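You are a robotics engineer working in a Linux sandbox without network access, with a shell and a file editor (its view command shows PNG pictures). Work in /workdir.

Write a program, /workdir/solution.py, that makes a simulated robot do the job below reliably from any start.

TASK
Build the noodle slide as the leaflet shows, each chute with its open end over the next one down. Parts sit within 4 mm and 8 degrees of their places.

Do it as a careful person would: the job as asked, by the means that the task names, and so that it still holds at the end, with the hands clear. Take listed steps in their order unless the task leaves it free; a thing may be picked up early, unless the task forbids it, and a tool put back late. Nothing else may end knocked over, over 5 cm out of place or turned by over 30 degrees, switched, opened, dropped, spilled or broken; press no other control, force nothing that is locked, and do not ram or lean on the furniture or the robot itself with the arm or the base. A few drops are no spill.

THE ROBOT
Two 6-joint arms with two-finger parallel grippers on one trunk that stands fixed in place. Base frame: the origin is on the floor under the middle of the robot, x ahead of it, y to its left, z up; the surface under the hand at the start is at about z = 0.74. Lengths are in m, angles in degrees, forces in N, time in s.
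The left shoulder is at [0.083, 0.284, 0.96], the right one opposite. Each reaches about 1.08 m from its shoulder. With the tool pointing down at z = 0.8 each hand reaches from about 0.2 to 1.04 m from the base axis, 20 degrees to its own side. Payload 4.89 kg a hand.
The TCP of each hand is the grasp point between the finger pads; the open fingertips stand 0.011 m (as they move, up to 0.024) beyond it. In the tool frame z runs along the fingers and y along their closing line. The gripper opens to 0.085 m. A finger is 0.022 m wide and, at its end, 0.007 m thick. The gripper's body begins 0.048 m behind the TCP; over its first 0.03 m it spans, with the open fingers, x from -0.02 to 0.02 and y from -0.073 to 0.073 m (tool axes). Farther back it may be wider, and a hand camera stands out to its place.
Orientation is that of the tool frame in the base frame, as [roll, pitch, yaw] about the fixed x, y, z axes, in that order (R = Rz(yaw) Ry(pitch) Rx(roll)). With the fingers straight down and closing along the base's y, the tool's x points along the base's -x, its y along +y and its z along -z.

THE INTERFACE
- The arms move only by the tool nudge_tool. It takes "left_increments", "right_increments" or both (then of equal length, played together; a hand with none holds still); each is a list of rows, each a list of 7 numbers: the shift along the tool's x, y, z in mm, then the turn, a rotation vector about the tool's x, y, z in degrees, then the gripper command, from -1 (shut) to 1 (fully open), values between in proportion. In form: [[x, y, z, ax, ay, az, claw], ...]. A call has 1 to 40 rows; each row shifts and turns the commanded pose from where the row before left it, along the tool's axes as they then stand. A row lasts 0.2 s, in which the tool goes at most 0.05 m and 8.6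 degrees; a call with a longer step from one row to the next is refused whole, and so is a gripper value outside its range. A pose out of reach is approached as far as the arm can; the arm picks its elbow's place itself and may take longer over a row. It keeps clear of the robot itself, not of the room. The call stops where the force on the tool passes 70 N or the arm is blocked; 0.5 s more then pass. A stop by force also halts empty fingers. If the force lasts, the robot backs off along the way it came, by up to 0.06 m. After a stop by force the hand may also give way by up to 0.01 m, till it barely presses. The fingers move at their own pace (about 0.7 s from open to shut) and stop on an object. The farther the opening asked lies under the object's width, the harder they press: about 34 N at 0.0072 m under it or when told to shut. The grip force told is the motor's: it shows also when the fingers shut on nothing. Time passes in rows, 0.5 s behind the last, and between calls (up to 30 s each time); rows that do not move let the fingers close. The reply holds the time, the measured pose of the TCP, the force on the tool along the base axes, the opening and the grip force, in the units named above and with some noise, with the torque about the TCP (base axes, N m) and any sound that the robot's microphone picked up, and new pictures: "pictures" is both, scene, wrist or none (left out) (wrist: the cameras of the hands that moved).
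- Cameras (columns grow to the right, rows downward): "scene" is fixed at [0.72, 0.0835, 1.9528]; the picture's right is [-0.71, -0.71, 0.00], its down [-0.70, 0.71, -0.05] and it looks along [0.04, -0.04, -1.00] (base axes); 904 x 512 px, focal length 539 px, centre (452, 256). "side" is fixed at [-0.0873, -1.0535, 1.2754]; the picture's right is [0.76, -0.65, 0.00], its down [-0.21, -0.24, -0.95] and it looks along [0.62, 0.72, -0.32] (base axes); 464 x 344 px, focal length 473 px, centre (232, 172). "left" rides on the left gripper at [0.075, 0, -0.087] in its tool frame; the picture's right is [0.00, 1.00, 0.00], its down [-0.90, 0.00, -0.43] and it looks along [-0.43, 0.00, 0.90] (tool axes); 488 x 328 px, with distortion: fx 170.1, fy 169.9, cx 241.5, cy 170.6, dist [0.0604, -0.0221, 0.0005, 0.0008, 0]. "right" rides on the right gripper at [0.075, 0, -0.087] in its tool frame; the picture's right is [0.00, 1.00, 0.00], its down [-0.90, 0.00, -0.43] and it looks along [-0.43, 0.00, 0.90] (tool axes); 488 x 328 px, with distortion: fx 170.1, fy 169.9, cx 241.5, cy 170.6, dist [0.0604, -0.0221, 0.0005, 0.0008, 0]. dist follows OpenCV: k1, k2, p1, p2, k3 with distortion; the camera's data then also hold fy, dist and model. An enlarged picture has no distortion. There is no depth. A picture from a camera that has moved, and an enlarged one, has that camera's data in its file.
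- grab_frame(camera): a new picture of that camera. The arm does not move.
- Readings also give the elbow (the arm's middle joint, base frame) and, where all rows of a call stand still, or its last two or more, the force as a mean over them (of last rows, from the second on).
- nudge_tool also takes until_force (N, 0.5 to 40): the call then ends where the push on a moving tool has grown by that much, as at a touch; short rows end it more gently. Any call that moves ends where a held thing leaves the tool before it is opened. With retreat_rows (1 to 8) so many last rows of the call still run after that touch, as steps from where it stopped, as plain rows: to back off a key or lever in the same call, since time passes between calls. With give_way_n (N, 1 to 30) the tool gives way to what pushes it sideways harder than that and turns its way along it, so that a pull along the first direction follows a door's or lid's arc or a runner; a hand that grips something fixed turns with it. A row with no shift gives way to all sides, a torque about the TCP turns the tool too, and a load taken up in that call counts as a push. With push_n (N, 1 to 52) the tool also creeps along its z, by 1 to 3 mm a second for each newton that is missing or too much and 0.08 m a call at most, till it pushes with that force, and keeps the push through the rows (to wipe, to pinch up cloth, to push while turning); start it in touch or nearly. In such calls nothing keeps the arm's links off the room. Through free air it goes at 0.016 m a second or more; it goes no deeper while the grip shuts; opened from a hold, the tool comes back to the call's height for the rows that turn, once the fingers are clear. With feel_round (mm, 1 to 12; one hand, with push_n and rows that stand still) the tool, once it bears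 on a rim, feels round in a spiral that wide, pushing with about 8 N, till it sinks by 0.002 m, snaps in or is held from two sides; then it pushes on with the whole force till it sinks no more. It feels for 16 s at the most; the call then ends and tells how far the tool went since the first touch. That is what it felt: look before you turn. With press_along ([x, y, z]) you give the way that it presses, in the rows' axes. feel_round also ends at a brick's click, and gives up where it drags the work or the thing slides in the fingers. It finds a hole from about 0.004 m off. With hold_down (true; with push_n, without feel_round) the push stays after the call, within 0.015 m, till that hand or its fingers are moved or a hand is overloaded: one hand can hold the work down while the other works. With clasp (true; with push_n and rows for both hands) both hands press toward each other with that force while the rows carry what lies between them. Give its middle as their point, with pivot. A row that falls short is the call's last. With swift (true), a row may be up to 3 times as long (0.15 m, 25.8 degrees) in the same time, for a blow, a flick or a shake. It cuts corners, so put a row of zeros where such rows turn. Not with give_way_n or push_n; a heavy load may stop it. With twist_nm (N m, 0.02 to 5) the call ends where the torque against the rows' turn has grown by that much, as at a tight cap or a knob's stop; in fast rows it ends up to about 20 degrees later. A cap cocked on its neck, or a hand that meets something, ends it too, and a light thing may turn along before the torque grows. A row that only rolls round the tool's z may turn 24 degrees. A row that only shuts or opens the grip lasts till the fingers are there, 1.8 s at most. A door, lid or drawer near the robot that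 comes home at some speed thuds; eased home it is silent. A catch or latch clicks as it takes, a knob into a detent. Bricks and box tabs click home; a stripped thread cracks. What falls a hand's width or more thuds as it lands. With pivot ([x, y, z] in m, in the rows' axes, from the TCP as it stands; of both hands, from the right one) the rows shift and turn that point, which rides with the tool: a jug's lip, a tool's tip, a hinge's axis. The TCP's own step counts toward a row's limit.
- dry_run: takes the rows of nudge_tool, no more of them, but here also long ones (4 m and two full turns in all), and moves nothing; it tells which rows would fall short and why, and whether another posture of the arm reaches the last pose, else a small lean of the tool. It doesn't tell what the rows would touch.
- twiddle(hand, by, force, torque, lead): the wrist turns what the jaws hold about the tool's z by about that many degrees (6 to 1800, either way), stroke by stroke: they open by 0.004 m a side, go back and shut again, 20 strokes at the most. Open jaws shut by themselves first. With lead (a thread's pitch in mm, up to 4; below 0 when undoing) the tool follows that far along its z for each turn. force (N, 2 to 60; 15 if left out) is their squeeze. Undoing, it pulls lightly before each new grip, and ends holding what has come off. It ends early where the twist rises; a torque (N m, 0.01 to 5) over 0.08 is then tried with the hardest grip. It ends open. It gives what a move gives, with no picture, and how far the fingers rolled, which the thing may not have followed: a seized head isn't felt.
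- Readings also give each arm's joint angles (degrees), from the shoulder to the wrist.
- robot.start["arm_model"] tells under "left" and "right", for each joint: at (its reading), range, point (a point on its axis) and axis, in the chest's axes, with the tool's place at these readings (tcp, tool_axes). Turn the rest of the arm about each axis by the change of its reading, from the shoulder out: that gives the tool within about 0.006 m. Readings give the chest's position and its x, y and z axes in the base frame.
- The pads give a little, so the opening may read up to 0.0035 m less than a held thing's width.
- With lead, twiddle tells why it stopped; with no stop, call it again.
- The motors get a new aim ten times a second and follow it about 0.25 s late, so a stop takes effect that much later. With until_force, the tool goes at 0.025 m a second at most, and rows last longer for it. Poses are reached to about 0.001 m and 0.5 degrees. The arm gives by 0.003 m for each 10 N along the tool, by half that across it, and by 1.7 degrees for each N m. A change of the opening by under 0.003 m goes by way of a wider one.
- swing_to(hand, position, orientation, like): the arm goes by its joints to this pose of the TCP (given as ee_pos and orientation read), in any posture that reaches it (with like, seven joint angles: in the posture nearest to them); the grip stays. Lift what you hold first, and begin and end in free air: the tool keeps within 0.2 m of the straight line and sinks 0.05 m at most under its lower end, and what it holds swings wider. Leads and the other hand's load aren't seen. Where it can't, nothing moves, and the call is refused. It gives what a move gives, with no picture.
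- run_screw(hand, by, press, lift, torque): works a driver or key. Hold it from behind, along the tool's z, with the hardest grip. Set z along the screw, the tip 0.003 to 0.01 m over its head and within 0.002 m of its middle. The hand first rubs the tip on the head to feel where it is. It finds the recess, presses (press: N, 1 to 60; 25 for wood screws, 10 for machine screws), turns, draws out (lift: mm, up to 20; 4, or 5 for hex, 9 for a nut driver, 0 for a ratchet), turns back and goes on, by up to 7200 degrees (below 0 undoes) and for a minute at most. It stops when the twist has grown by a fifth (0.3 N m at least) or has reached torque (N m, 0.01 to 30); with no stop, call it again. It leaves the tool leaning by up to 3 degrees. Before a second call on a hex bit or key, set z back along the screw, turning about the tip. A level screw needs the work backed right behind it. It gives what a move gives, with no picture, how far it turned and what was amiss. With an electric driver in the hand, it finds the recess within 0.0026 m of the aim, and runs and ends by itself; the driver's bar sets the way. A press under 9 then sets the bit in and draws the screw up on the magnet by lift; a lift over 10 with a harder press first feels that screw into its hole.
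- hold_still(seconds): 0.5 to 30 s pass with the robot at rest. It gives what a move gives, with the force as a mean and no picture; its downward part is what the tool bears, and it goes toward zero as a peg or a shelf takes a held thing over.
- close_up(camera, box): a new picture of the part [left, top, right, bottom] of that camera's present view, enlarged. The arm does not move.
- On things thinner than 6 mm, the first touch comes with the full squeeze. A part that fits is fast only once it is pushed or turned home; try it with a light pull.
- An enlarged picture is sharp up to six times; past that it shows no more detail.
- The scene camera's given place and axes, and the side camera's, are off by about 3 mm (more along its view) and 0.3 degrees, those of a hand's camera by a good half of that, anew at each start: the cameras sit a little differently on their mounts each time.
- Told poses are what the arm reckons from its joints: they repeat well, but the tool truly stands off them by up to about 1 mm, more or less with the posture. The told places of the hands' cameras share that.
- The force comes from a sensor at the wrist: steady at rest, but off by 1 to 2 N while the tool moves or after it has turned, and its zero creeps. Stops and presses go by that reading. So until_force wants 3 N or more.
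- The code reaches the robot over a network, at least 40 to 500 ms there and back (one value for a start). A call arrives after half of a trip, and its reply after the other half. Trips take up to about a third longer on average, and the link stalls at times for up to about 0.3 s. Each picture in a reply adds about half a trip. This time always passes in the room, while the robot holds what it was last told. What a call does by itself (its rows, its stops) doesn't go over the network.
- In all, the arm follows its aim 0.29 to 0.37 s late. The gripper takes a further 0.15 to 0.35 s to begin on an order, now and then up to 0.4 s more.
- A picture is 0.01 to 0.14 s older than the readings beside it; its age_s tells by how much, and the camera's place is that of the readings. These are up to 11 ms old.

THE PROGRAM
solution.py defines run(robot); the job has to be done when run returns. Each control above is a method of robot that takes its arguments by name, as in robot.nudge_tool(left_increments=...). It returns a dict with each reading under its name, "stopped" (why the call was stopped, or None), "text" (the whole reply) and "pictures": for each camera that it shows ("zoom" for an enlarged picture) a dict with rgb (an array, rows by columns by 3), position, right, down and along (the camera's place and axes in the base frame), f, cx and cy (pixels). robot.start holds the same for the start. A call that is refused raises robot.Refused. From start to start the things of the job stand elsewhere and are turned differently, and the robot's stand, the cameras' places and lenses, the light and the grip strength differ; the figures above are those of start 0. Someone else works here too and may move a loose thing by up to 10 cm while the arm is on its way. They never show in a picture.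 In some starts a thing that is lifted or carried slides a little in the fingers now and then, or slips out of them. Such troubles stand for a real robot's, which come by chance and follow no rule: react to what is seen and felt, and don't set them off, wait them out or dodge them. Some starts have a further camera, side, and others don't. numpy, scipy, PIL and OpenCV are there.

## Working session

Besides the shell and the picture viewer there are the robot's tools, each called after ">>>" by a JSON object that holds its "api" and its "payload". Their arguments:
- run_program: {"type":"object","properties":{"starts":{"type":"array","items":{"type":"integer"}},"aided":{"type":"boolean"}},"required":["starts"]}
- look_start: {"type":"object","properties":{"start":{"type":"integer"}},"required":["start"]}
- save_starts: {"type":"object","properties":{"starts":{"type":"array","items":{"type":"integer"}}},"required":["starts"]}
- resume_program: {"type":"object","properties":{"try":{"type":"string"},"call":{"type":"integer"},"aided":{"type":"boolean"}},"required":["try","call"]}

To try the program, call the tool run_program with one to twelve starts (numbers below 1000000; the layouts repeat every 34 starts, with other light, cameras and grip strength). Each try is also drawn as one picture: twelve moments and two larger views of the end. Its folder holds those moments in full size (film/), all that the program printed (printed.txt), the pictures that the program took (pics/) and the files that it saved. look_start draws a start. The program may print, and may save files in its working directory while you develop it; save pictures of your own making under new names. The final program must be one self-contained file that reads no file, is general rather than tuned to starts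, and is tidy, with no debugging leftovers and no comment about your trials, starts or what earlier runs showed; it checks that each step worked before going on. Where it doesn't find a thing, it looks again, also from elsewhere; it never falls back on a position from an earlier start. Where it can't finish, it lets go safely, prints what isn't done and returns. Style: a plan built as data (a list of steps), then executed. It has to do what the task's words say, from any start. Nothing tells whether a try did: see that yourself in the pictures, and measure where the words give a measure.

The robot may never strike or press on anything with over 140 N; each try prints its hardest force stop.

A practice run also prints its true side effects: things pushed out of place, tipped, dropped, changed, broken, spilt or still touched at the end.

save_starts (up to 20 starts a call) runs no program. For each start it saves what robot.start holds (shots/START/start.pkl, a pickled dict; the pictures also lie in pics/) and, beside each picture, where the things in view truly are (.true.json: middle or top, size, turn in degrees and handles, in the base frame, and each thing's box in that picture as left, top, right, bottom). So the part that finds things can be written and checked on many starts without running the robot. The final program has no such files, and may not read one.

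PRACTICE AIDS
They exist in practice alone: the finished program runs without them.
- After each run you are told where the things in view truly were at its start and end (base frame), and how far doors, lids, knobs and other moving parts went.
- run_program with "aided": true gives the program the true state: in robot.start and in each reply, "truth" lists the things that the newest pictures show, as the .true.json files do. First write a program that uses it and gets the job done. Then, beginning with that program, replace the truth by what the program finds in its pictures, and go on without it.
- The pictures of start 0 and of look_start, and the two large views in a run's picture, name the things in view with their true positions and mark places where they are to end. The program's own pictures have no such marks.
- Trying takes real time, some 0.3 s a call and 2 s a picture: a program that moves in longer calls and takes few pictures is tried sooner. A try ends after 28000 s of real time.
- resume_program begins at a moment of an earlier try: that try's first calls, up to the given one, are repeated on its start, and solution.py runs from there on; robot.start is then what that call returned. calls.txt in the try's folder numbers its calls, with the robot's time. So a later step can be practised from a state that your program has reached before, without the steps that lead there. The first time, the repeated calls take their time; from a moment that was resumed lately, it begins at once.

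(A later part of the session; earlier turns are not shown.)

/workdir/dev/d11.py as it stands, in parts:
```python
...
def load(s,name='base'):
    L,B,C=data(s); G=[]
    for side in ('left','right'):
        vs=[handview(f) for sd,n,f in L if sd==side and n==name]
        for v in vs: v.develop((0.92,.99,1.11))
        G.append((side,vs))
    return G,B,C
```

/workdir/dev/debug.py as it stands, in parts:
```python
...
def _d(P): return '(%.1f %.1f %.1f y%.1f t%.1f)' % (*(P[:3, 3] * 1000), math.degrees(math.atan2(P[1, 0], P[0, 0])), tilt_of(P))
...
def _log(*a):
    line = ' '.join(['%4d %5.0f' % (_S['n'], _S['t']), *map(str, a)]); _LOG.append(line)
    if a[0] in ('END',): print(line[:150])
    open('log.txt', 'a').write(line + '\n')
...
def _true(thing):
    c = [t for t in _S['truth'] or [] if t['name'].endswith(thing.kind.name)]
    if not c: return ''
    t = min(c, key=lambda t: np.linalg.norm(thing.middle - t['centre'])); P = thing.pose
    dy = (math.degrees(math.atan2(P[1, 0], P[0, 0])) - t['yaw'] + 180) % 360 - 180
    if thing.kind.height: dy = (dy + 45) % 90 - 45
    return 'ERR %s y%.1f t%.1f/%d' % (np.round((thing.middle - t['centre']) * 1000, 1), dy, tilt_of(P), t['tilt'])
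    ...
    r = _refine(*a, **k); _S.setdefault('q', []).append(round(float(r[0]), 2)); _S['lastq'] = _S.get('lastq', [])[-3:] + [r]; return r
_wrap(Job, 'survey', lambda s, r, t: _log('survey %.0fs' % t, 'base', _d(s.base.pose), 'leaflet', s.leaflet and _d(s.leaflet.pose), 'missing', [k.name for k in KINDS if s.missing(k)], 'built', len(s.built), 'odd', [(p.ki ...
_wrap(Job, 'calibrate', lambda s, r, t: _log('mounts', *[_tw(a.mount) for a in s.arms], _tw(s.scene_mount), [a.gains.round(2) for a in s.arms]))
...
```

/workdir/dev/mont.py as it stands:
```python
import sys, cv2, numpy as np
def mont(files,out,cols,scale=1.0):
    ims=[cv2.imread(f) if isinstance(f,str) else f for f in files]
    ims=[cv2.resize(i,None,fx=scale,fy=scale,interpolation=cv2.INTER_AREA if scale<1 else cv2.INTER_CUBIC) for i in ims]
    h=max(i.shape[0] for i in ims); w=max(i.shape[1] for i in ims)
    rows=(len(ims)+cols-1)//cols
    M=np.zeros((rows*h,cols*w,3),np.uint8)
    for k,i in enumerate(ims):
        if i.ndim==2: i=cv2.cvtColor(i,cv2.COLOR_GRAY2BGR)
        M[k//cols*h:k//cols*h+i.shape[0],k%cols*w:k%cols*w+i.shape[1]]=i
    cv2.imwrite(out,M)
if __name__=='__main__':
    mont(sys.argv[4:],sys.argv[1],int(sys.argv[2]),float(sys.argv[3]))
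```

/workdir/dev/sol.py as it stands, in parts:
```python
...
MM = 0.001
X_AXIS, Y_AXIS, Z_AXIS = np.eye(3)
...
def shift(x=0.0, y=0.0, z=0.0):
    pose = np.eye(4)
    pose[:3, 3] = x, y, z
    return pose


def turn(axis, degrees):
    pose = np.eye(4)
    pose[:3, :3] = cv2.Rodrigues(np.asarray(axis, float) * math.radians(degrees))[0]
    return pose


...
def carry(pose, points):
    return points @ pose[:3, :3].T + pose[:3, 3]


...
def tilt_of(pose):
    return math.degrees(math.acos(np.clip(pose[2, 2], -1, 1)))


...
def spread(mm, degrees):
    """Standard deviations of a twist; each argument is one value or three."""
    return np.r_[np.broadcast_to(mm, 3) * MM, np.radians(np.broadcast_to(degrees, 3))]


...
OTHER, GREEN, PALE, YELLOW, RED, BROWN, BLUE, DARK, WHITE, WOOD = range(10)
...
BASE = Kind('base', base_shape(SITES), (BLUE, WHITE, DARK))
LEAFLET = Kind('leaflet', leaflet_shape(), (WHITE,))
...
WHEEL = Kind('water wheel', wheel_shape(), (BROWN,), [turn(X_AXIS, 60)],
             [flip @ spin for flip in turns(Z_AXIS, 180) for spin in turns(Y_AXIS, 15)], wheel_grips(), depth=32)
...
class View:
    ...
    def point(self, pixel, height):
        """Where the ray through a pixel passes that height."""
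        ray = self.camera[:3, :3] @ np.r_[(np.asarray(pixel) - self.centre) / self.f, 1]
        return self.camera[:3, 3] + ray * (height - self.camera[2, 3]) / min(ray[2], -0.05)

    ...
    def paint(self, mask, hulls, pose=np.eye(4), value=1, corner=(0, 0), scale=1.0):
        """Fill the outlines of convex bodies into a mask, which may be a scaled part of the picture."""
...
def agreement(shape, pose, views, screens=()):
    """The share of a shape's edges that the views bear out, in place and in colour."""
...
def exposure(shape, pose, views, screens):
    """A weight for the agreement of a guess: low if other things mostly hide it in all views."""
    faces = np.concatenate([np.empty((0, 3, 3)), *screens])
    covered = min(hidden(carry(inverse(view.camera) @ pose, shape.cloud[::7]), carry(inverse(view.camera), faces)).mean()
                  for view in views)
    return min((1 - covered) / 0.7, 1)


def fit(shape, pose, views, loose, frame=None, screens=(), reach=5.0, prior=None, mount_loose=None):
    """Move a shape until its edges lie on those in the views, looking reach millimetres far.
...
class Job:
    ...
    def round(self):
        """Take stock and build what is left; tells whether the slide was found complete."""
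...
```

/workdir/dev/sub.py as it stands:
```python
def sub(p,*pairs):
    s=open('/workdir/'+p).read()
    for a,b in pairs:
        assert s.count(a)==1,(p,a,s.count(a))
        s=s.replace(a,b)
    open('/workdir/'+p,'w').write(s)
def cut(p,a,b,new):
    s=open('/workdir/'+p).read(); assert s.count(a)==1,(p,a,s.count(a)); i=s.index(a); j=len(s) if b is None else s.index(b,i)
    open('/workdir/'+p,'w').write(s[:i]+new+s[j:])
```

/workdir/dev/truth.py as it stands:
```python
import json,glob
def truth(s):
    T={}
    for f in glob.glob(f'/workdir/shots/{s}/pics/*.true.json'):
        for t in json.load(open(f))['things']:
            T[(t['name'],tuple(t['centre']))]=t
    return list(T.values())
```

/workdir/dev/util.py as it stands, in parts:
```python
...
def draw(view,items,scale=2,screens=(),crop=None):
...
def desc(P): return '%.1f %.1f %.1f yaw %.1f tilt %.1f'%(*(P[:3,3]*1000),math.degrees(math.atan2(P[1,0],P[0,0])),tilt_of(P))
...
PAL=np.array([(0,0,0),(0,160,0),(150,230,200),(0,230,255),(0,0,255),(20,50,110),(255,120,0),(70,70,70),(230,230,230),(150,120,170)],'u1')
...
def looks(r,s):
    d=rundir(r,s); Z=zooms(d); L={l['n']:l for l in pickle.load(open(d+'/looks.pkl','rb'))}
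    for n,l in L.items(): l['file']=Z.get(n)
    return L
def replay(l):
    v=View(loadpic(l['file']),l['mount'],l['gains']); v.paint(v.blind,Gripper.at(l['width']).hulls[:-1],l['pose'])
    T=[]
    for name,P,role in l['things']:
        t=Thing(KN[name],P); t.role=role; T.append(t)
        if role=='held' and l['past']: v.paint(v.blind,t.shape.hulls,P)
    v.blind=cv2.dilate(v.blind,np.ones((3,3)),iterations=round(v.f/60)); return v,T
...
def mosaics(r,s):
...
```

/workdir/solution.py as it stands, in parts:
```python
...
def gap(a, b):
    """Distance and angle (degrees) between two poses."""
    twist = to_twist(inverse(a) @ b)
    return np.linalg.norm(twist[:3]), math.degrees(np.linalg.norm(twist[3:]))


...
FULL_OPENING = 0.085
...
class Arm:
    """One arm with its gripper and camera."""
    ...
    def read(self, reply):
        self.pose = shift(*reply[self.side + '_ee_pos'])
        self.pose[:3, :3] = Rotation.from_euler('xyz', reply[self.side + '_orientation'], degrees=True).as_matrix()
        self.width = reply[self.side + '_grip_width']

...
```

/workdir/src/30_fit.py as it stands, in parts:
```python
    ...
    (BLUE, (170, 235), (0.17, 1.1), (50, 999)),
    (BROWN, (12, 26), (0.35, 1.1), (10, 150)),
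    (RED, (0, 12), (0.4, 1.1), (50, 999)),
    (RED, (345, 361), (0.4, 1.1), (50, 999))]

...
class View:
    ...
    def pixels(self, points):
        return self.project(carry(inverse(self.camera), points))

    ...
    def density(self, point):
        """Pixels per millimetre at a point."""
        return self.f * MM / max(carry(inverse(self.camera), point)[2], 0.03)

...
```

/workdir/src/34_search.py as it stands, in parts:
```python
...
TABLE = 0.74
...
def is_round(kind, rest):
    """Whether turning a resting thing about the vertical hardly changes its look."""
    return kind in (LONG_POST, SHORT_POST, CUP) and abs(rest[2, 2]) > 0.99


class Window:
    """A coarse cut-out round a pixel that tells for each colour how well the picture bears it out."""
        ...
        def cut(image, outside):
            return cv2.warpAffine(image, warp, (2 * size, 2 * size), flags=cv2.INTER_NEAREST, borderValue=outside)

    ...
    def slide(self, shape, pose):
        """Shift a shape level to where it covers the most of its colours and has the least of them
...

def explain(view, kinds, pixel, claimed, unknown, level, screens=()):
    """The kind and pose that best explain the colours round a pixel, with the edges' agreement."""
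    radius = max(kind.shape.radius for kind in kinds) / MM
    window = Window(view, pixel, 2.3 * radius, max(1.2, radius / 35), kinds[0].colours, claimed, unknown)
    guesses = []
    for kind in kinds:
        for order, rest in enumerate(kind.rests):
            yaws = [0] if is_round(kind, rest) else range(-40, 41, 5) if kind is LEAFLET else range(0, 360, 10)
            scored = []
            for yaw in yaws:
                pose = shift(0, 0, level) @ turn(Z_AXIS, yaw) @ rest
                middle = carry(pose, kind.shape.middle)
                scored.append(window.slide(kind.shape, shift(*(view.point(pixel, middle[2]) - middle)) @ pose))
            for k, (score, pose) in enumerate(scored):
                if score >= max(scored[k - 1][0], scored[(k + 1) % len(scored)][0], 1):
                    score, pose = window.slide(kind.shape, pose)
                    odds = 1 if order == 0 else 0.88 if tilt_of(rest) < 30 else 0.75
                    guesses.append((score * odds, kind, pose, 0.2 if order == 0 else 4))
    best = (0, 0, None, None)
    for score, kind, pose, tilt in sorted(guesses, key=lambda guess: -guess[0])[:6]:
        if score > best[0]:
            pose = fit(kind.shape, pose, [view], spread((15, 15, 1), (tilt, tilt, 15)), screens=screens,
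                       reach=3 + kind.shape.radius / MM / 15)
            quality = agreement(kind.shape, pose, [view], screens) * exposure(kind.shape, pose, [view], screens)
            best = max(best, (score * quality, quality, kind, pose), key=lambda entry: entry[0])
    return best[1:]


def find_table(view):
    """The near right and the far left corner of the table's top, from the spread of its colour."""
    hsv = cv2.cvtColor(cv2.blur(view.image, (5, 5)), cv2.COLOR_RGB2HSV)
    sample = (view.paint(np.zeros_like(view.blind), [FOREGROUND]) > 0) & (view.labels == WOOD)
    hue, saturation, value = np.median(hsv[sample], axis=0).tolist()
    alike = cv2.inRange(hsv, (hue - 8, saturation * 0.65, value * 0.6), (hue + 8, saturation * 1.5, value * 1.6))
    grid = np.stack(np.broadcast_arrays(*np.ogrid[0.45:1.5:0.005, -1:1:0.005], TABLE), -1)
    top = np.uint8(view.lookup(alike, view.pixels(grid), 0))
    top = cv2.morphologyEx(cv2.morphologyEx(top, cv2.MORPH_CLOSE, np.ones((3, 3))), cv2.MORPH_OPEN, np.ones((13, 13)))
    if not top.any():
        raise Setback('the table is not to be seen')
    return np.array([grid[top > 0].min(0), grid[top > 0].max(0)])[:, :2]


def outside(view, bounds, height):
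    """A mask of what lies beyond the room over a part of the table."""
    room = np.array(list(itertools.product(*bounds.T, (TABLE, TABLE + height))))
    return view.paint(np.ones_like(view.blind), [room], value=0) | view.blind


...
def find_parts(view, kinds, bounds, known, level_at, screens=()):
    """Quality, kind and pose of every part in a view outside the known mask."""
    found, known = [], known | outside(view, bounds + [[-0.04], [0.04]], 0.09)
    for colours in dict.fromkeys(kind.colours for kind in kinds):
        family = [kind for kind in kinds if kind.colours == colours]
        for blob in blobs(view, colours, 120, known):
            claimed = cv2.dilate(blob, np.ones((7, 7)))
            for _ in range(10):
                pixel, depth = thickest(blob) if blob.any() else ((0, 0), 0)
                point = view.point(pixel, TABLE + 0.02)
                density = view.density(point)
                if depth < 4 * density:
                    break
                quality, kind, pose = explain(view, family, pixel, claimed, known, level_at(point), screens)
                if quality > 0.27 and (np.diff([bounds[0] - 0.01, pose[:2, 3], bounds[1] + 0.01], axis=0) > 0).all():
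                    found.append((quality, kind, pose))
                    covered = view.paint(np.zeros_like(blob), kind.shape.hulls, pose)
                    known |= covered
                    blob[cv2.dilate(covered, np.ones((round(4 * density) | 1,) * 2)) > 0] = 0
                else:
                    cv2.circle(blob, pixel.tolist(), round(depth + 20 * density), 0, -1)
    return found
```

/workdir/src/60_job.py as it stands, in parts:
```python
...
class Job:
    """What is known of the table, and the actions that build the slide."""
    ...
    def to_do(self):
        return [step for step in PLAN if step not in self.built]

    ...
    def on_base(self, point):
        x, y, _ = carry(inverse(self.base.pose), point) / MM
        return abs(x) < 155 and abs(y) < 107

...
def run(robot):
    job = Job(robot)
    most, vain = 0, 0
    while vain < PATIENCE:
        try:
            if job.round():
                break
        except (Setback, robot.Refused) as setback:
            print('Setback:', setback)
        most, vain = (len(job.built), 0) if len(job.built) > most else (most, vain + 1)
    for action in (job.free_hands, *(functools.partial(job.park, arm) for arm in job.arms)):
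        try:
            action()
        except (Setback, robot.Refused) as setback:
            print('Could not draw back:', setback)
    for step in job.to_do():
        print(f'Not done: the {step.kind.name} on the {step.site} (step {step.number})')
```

View /workdir/dev/o.png

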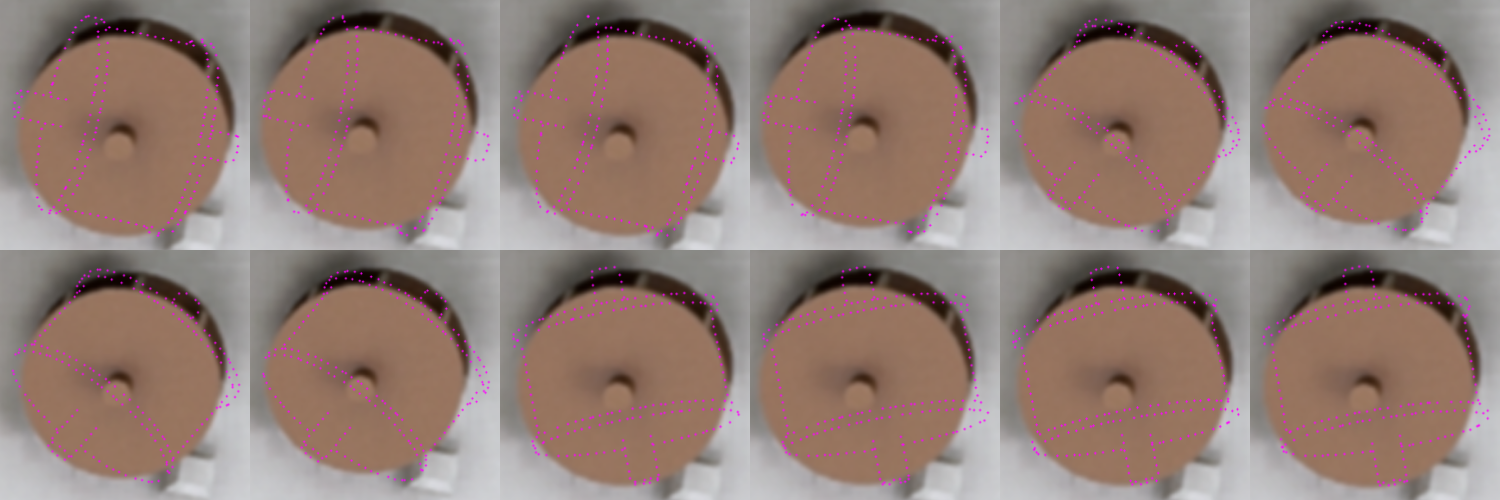

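```bash
cd /workdir/dev && cat > e.py <<'E'
from sub import *
cut('src/34_search.py',"def explain(","def find_table(",'''def rough_poses(window, kind, rest, pixel, level):
    """The few turns and places of a resting thing that best cover a window's colours, with their scores."""
    yaws = [0] if is_round(kind, rest) else range(-40, 41, 5) if kind is LEAFLET else range(0, 360, 10)
    scored = []
    for yaw in yaws:
        pose = shift(0, 0, level) @ turn(Z_AXIS, yaw) @ rest
        middle = carry(pose, kind.shape.middle)
        scored.append(window.slide(kind.shape, shift(*(window.view.point(pixel, middle[2]) - middle)) @ pose))
    peaks = [window.slide(kind.shape, pose) for k, (score, pose) in enumerate(scored)
             if score >= max(scored[k - 1][0], scored[(k + 1) % len(scored)][0], 1)]
    return sorted(peaks, key=lambda peak: -peak[0])[:4]


def explain(view, kinds, pixel, claimed, unknown, level, screens=()):
    """The kind and pose that best explain the colours round a pixel, with the edges' agreement."""
    radius = max(kind.shape.radius for kind in kinds) / MM
    window = Window(view, pixel, 2.3 * radius, max(1.2, radius / 35), kinds[0].colours, claimed, unknown)
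    guesses = []
    for kind in kinds:
        for rest in kind.rests:
            odds, tilt = (1, 0.2) if rest is kind.rests[0] else (0.88 if tilt_of(rest) < 30 else 0.8, 5)
            guesses += [(score * odds, kind, pose, tilt) for score, pose in rough_poses(window, kind, rest, pixel, level)]
    best = (0, 0, None, None)
    for score, kind, pose, tilt in sorted(guesses, key=lambda guess: -guess[0])[:14]:
        if score > best[0]:
            pose = fit(kind.shape, pose, [view], spread((15, 15, 1), (tilt, tilt, 15)), screens=screens,
                       reach=3 + kind.shape.radius / MM / 15)
            quality = agreement(kind.shape, pose, [view], screens) * exposure(kind.shape, pose, [view], screens)
            best = max(best, (score * quality, quality, kind, pose), key=lambda entry: entry[0])
    return best[1:]


''')
E
python3 e.py; cd ..; cat > dev/t.py <<'E'
from util import *
import time
M=list(mosaics(16,45)); v=M[1]; T=find_table(v)
for q,k,P in find_parts(v,[WHEEL],T,np.zeros_like(v.blind),lambda p:TABLE+.002): print(q,desc(P))
L=looks(16,45); ims=[]
for n in (76,96,116,136,156):
    v,Th=replay(L[n]); known=np.zeros_like(v.blind)
    for t in Th:
        if t.kind is not BASE: v.paint(known,t.shape.hulls,t.pose)
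    F=find_parts(v,[WHEEL],T,known,lambda p:TABLE+.002)
    print(n,[(round(q,2),desc(P)) for q,k,P in F])
    if n in (76,116): ims+=[draw(v,[(k.shape,P) for q,k,P in F],1.5),cv2.resize(PAL[v.labels],None,fx=1.5,fy=1.5)]
mont(ims,'dev/o.png',2)
E
python3 dev/t.py
```

```text
0.6866126749853211 878.0 -251.3 764.5 yaw 58.8 tilt 61.3
76 [(np.float64(0.43), '758.8 -568.9 763.6 yaw -121.3 tilt 0.0'), (np.float64(0.33), '801.1 -554.1 764.2 yaw -173.9 tilt 60.9')]
96 [(np.float64(0.37), '787.0 -553.9 764.5 yaw -176.3 tilt 61.4'), (np.float64(0.28), '901.1 -230.8 764.0 yaw -26.3 tilt 0.0')]
116 [(np.float64(0.36), '788.6 -554.0 763.5 yaw 154.6 tilt 0.0'), (np.float64(0.31), '830.8 -556.8 764.0 yaw -171.5 tilt 59.2'), (np.float64(0.28), '901.4 -231.8 764.0 yaw -27.8 tilt 0.0')]
136 [(np.float64(0.37), '789.2 -550.5 763.8 yaw 150.1 tilt 0.0'), (np.float64(0.28), '757.9 -574.3 764.4 yaw 75.2 tilt 57.3'), (np.float64(0.27), '851.2 -552.0 764.4 yaw -168.6 tilt 59.8')]
156 [(np.float64(0.4), '759.0 -576.9 763.7 yaw -123.1 tilt 0.0'), (np.float64(0.3), '831.0 -558.1 764.2 yaw -174.5 tilt 59.3')]
```

View /workdir/dev/o.png

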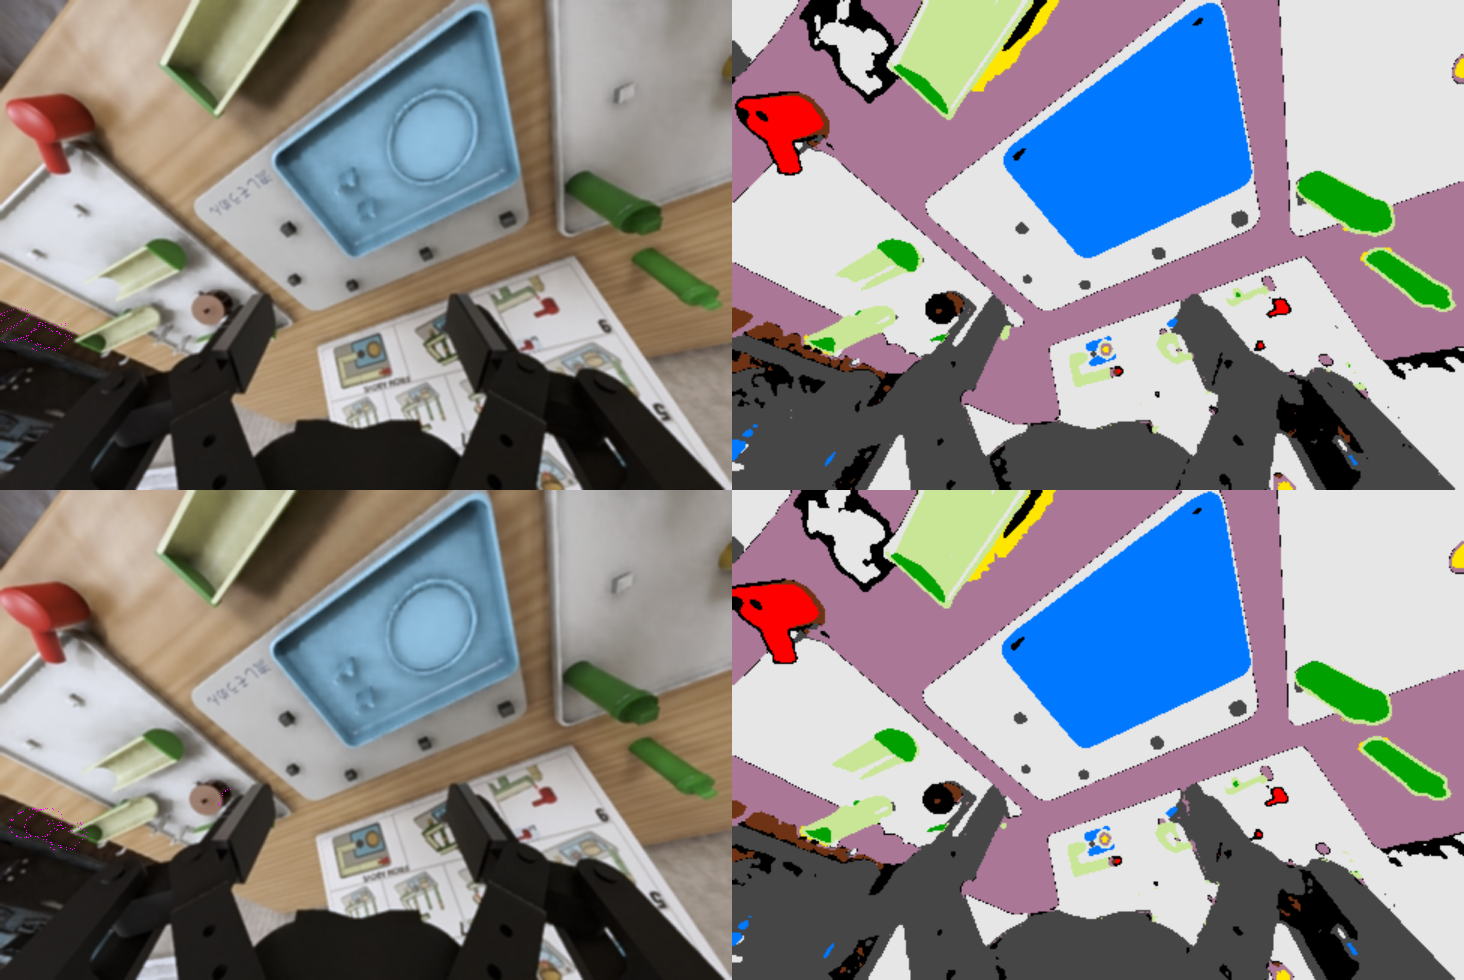

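```bash
cd /workdir/dev && cat > e.py <<'E'
from sub import *
sub('src/30_fit.py',("""    (BROWN, (12, 26), (0.35, 1.1), (10, 150)),
""","""    (BROWN, (12, 26), (0.35, 1.1), (10, 150)),
    (BROWN, (11, 24), (0.19, 0.6), (80, 210)),
"""))
sub('src/34_search.py',("""                if depth < 4 * density:
""","""                if depth < 4 * density or density < 0.45:
"""))
E
python3 e.py; cd ..; cat > dev/t.py <<'E'
from util import *
L=looks(16,45); ims=[]; T=find_table(next(mosaics(16,45)))
for n in (76,96,116,136,156):
    v,Th=replay(L[n]); known=np.zeros_like(v.blind)
    c=v.pixels(np.array([.878,-.251,.775])).astype(int); print(v.f,cv2.cvtColor(v.image,cv2.COLOR_RGB2HSV)[c[1],c[0]-6:c[0]+7:6].round(2).tolist(),v.density(np.array([.878,-.251,.775])))
    for t in Th:
        if t.kind is not BASE: v.paint(known,t.shape.hulls,t.pose)
    F=find_parts(v,[WHEEL],T,known,lambda p:TABLE+.002)
    print(n,[(round(q,2),desc(P)) for q,k,P in F])
# label stats over scene mosaics
for d in sorted(glob.glob('runs/016_*'))+sorted(glob.glob('runs/015_*')):
    r,s=d[5:].split('_start'); v=next(mosaics(r,s)); T=find_table(v); ins=outside(v,T+[[.02],[-.02]],0.001)==0
    print(s,'%.0f'%((v.labels[ins]==BROWN).sum()/v.density(np.array([.9,-.4,.76]))**2),end='; ')
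E
python3 dev/t.py
```

```text
160.9 [[20.889999389648438, 0.28999999165534973, 142.7100067138672], [19.93000030517578, 0.3100000023841858, 128.05999755859375], [21.260000228881836, 0.33000001311302185, 135.75999450683594]] 0.46874029378022336
76 [(np.float64(0.51), '871.2 -250.2 763.9 yaw 158.1 tilt 0.0')]
160.9 [[20.81999969482422, 0.28999999165534973, 143.10000610351562], [20.479999542236328, 0.3199999928474426, 131.4499969482422], [21.299999237060547, 0.3199999928474426, 135.83999633789062]] 0.47167646496508947
96 [(np.float64(0.49), '871.7 -250.6 764.0 yaw 158.5 tilt 0.0')]
160.9 [[20.360000610351562, 0.27000001072883606, 142.33999633789062], [19.6200008392334, 0.3199999928474426, 129.11000061035156], [20.81999969482422, 0.3199999928474426, 136.85000610351562]] 0.471174986071485
116 [(np.float64(0.51), '871.2 -250.6 764.0 yaw 157.2 tilt 0.0')]
160.9 [[20.059999465942383, 0.2800000011920929, 145.7100067138672], [20.1200008392334, 0.3199999928474426, 130.5399932861328], [20.459999084472656, 0.3199999928474426, 135.75999450683594]] 0.4706868007551298
136 [(np.float64(0.48), '871.1 -250.3 763.9 yaw 159.7 tilt 0.0')]
160.9 [[21.34000015258789, 0.30000001192092896, 140.0500030517578], [20.520000457763672, 0.3199999928474426, 132.0], [21.18000030517578, 0.3100000023841858, 135.50999450683594]] 0.46894809771776014
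156 [(np.float64(0.5), '873.1 -251.2 763.8 yaw -174.5 tilt 0.0')]
35 2241; 36 2205; 38 1944; 39 1396; 40 2314; 41 2549; 42 1949; 43 2355; 44 1485; 45 2112; 49 1702; 52 2663; 10 2507; 11 2359; 12 2089; 17 1937; 18 2422; 19 2092; 34 2246; 37 2035; 6 2358; 8 2065; 
```

```bash
cd /workdir && cat > dev/drops.py <<'E'

# ======== practice only: let go of the load on the way, to exercise the recovery
_R = {}
_travel = Job.travel
def _tr(self, arm, goal):
    if 'rng' not in _R:
        _R['rng'] = np.random.default_rng(int(self.robot.start['pictures']['scene']['rgb'].sum()) + _SALT); _R['next'] = _R['rng'].integers(_FIRST, 16)
    _R['on'] = arm.load is not None and len(self.built) >= _R['next'] and gap(arm.pose, goal)[0] > 0.08
    if _R['on']: _R['next'] = len(self.built) + _R['rng'].integers(1, 3)
    try: _travel(self, arm, goal)
    finally: _R['on'] = False
Job.travel = _tr
_send = Arm.send
def _sd(self, twists, **options):
    if not _R.get('on'): return _send(self, twists, **options)
    _R['on'] = False; k = int(_R['rng'].integers(0, min(len(twists), 36) - 2)); wide = min(2 * (self.width + 0.012) / FULL_OPENING - 1, 1)
    rows = [[*map(float, t[:3] / MM), *map(float, np.degrees(t[3:])), -1.0 if i < k else float(wide)] for i, t in enumerate(twists[:k + 4])]
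    self.read(self.robot.nudge_tool(**{self.side + '_increments': rows}))
    _log('DROP', self.load.kind.name, _d(self.load.pose))
    return _send(self, [np.zeros(6)] * 2) or _send(self, [np.zeros(6)] * 2)
Arm.send = _sd
E
cat dev/build.sh; cat > dev/build.sh <<'E'
#!/bin/bash
cd /workdir
cat src/*.py > solution.py
[ "$1" = final ] || cat dev/debug.py >> solution.py
if [ "$1" = drops ]; then echo "_SALT, _FIRST = ${2:-0}, ${3:-0}" >> solution.py; cat dev/drops.py >> solution.py; fi
python3 -c "
import time; t=time.time(); import solution; print('ok %.1f'%(time.time()-t))"
E
python3 - <<'E'
import sys; sys.path.insert(0,'dev')
from sub import *
sub('dev/debug.py',("[(p.kind.name, _d(p.pose)) for p in s.loose if tilt_of(p.pose) > 3]","[(p.kind.name, _d(p.pose), _true(p)) for p in s.loose if tilt_of(p.pose) > 3 or s.on_base(p.middle)]"))
sub('src/60_job.py',("""    for step in job.to_do():
        print(f'Not done: the {step.kind.name} on the {step.site} (step {step.number})')""","""    if job.to_do():
        print('Not done:', ', '.join(f'{step.kind.name} on the {step.site}' for step in job.to_do()))"""))
E
dev/build.sh drops 0 0
```

```text
#!/bin/bash
cd /workdir; cat src/*.py > solution.py; [ "$1" = final ] || cat dev/debug.py >> solution.py; python3 -c "import time;t=time.time();import solution;print('ok',round(time.time()-t,1))"
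ok 0.5
```

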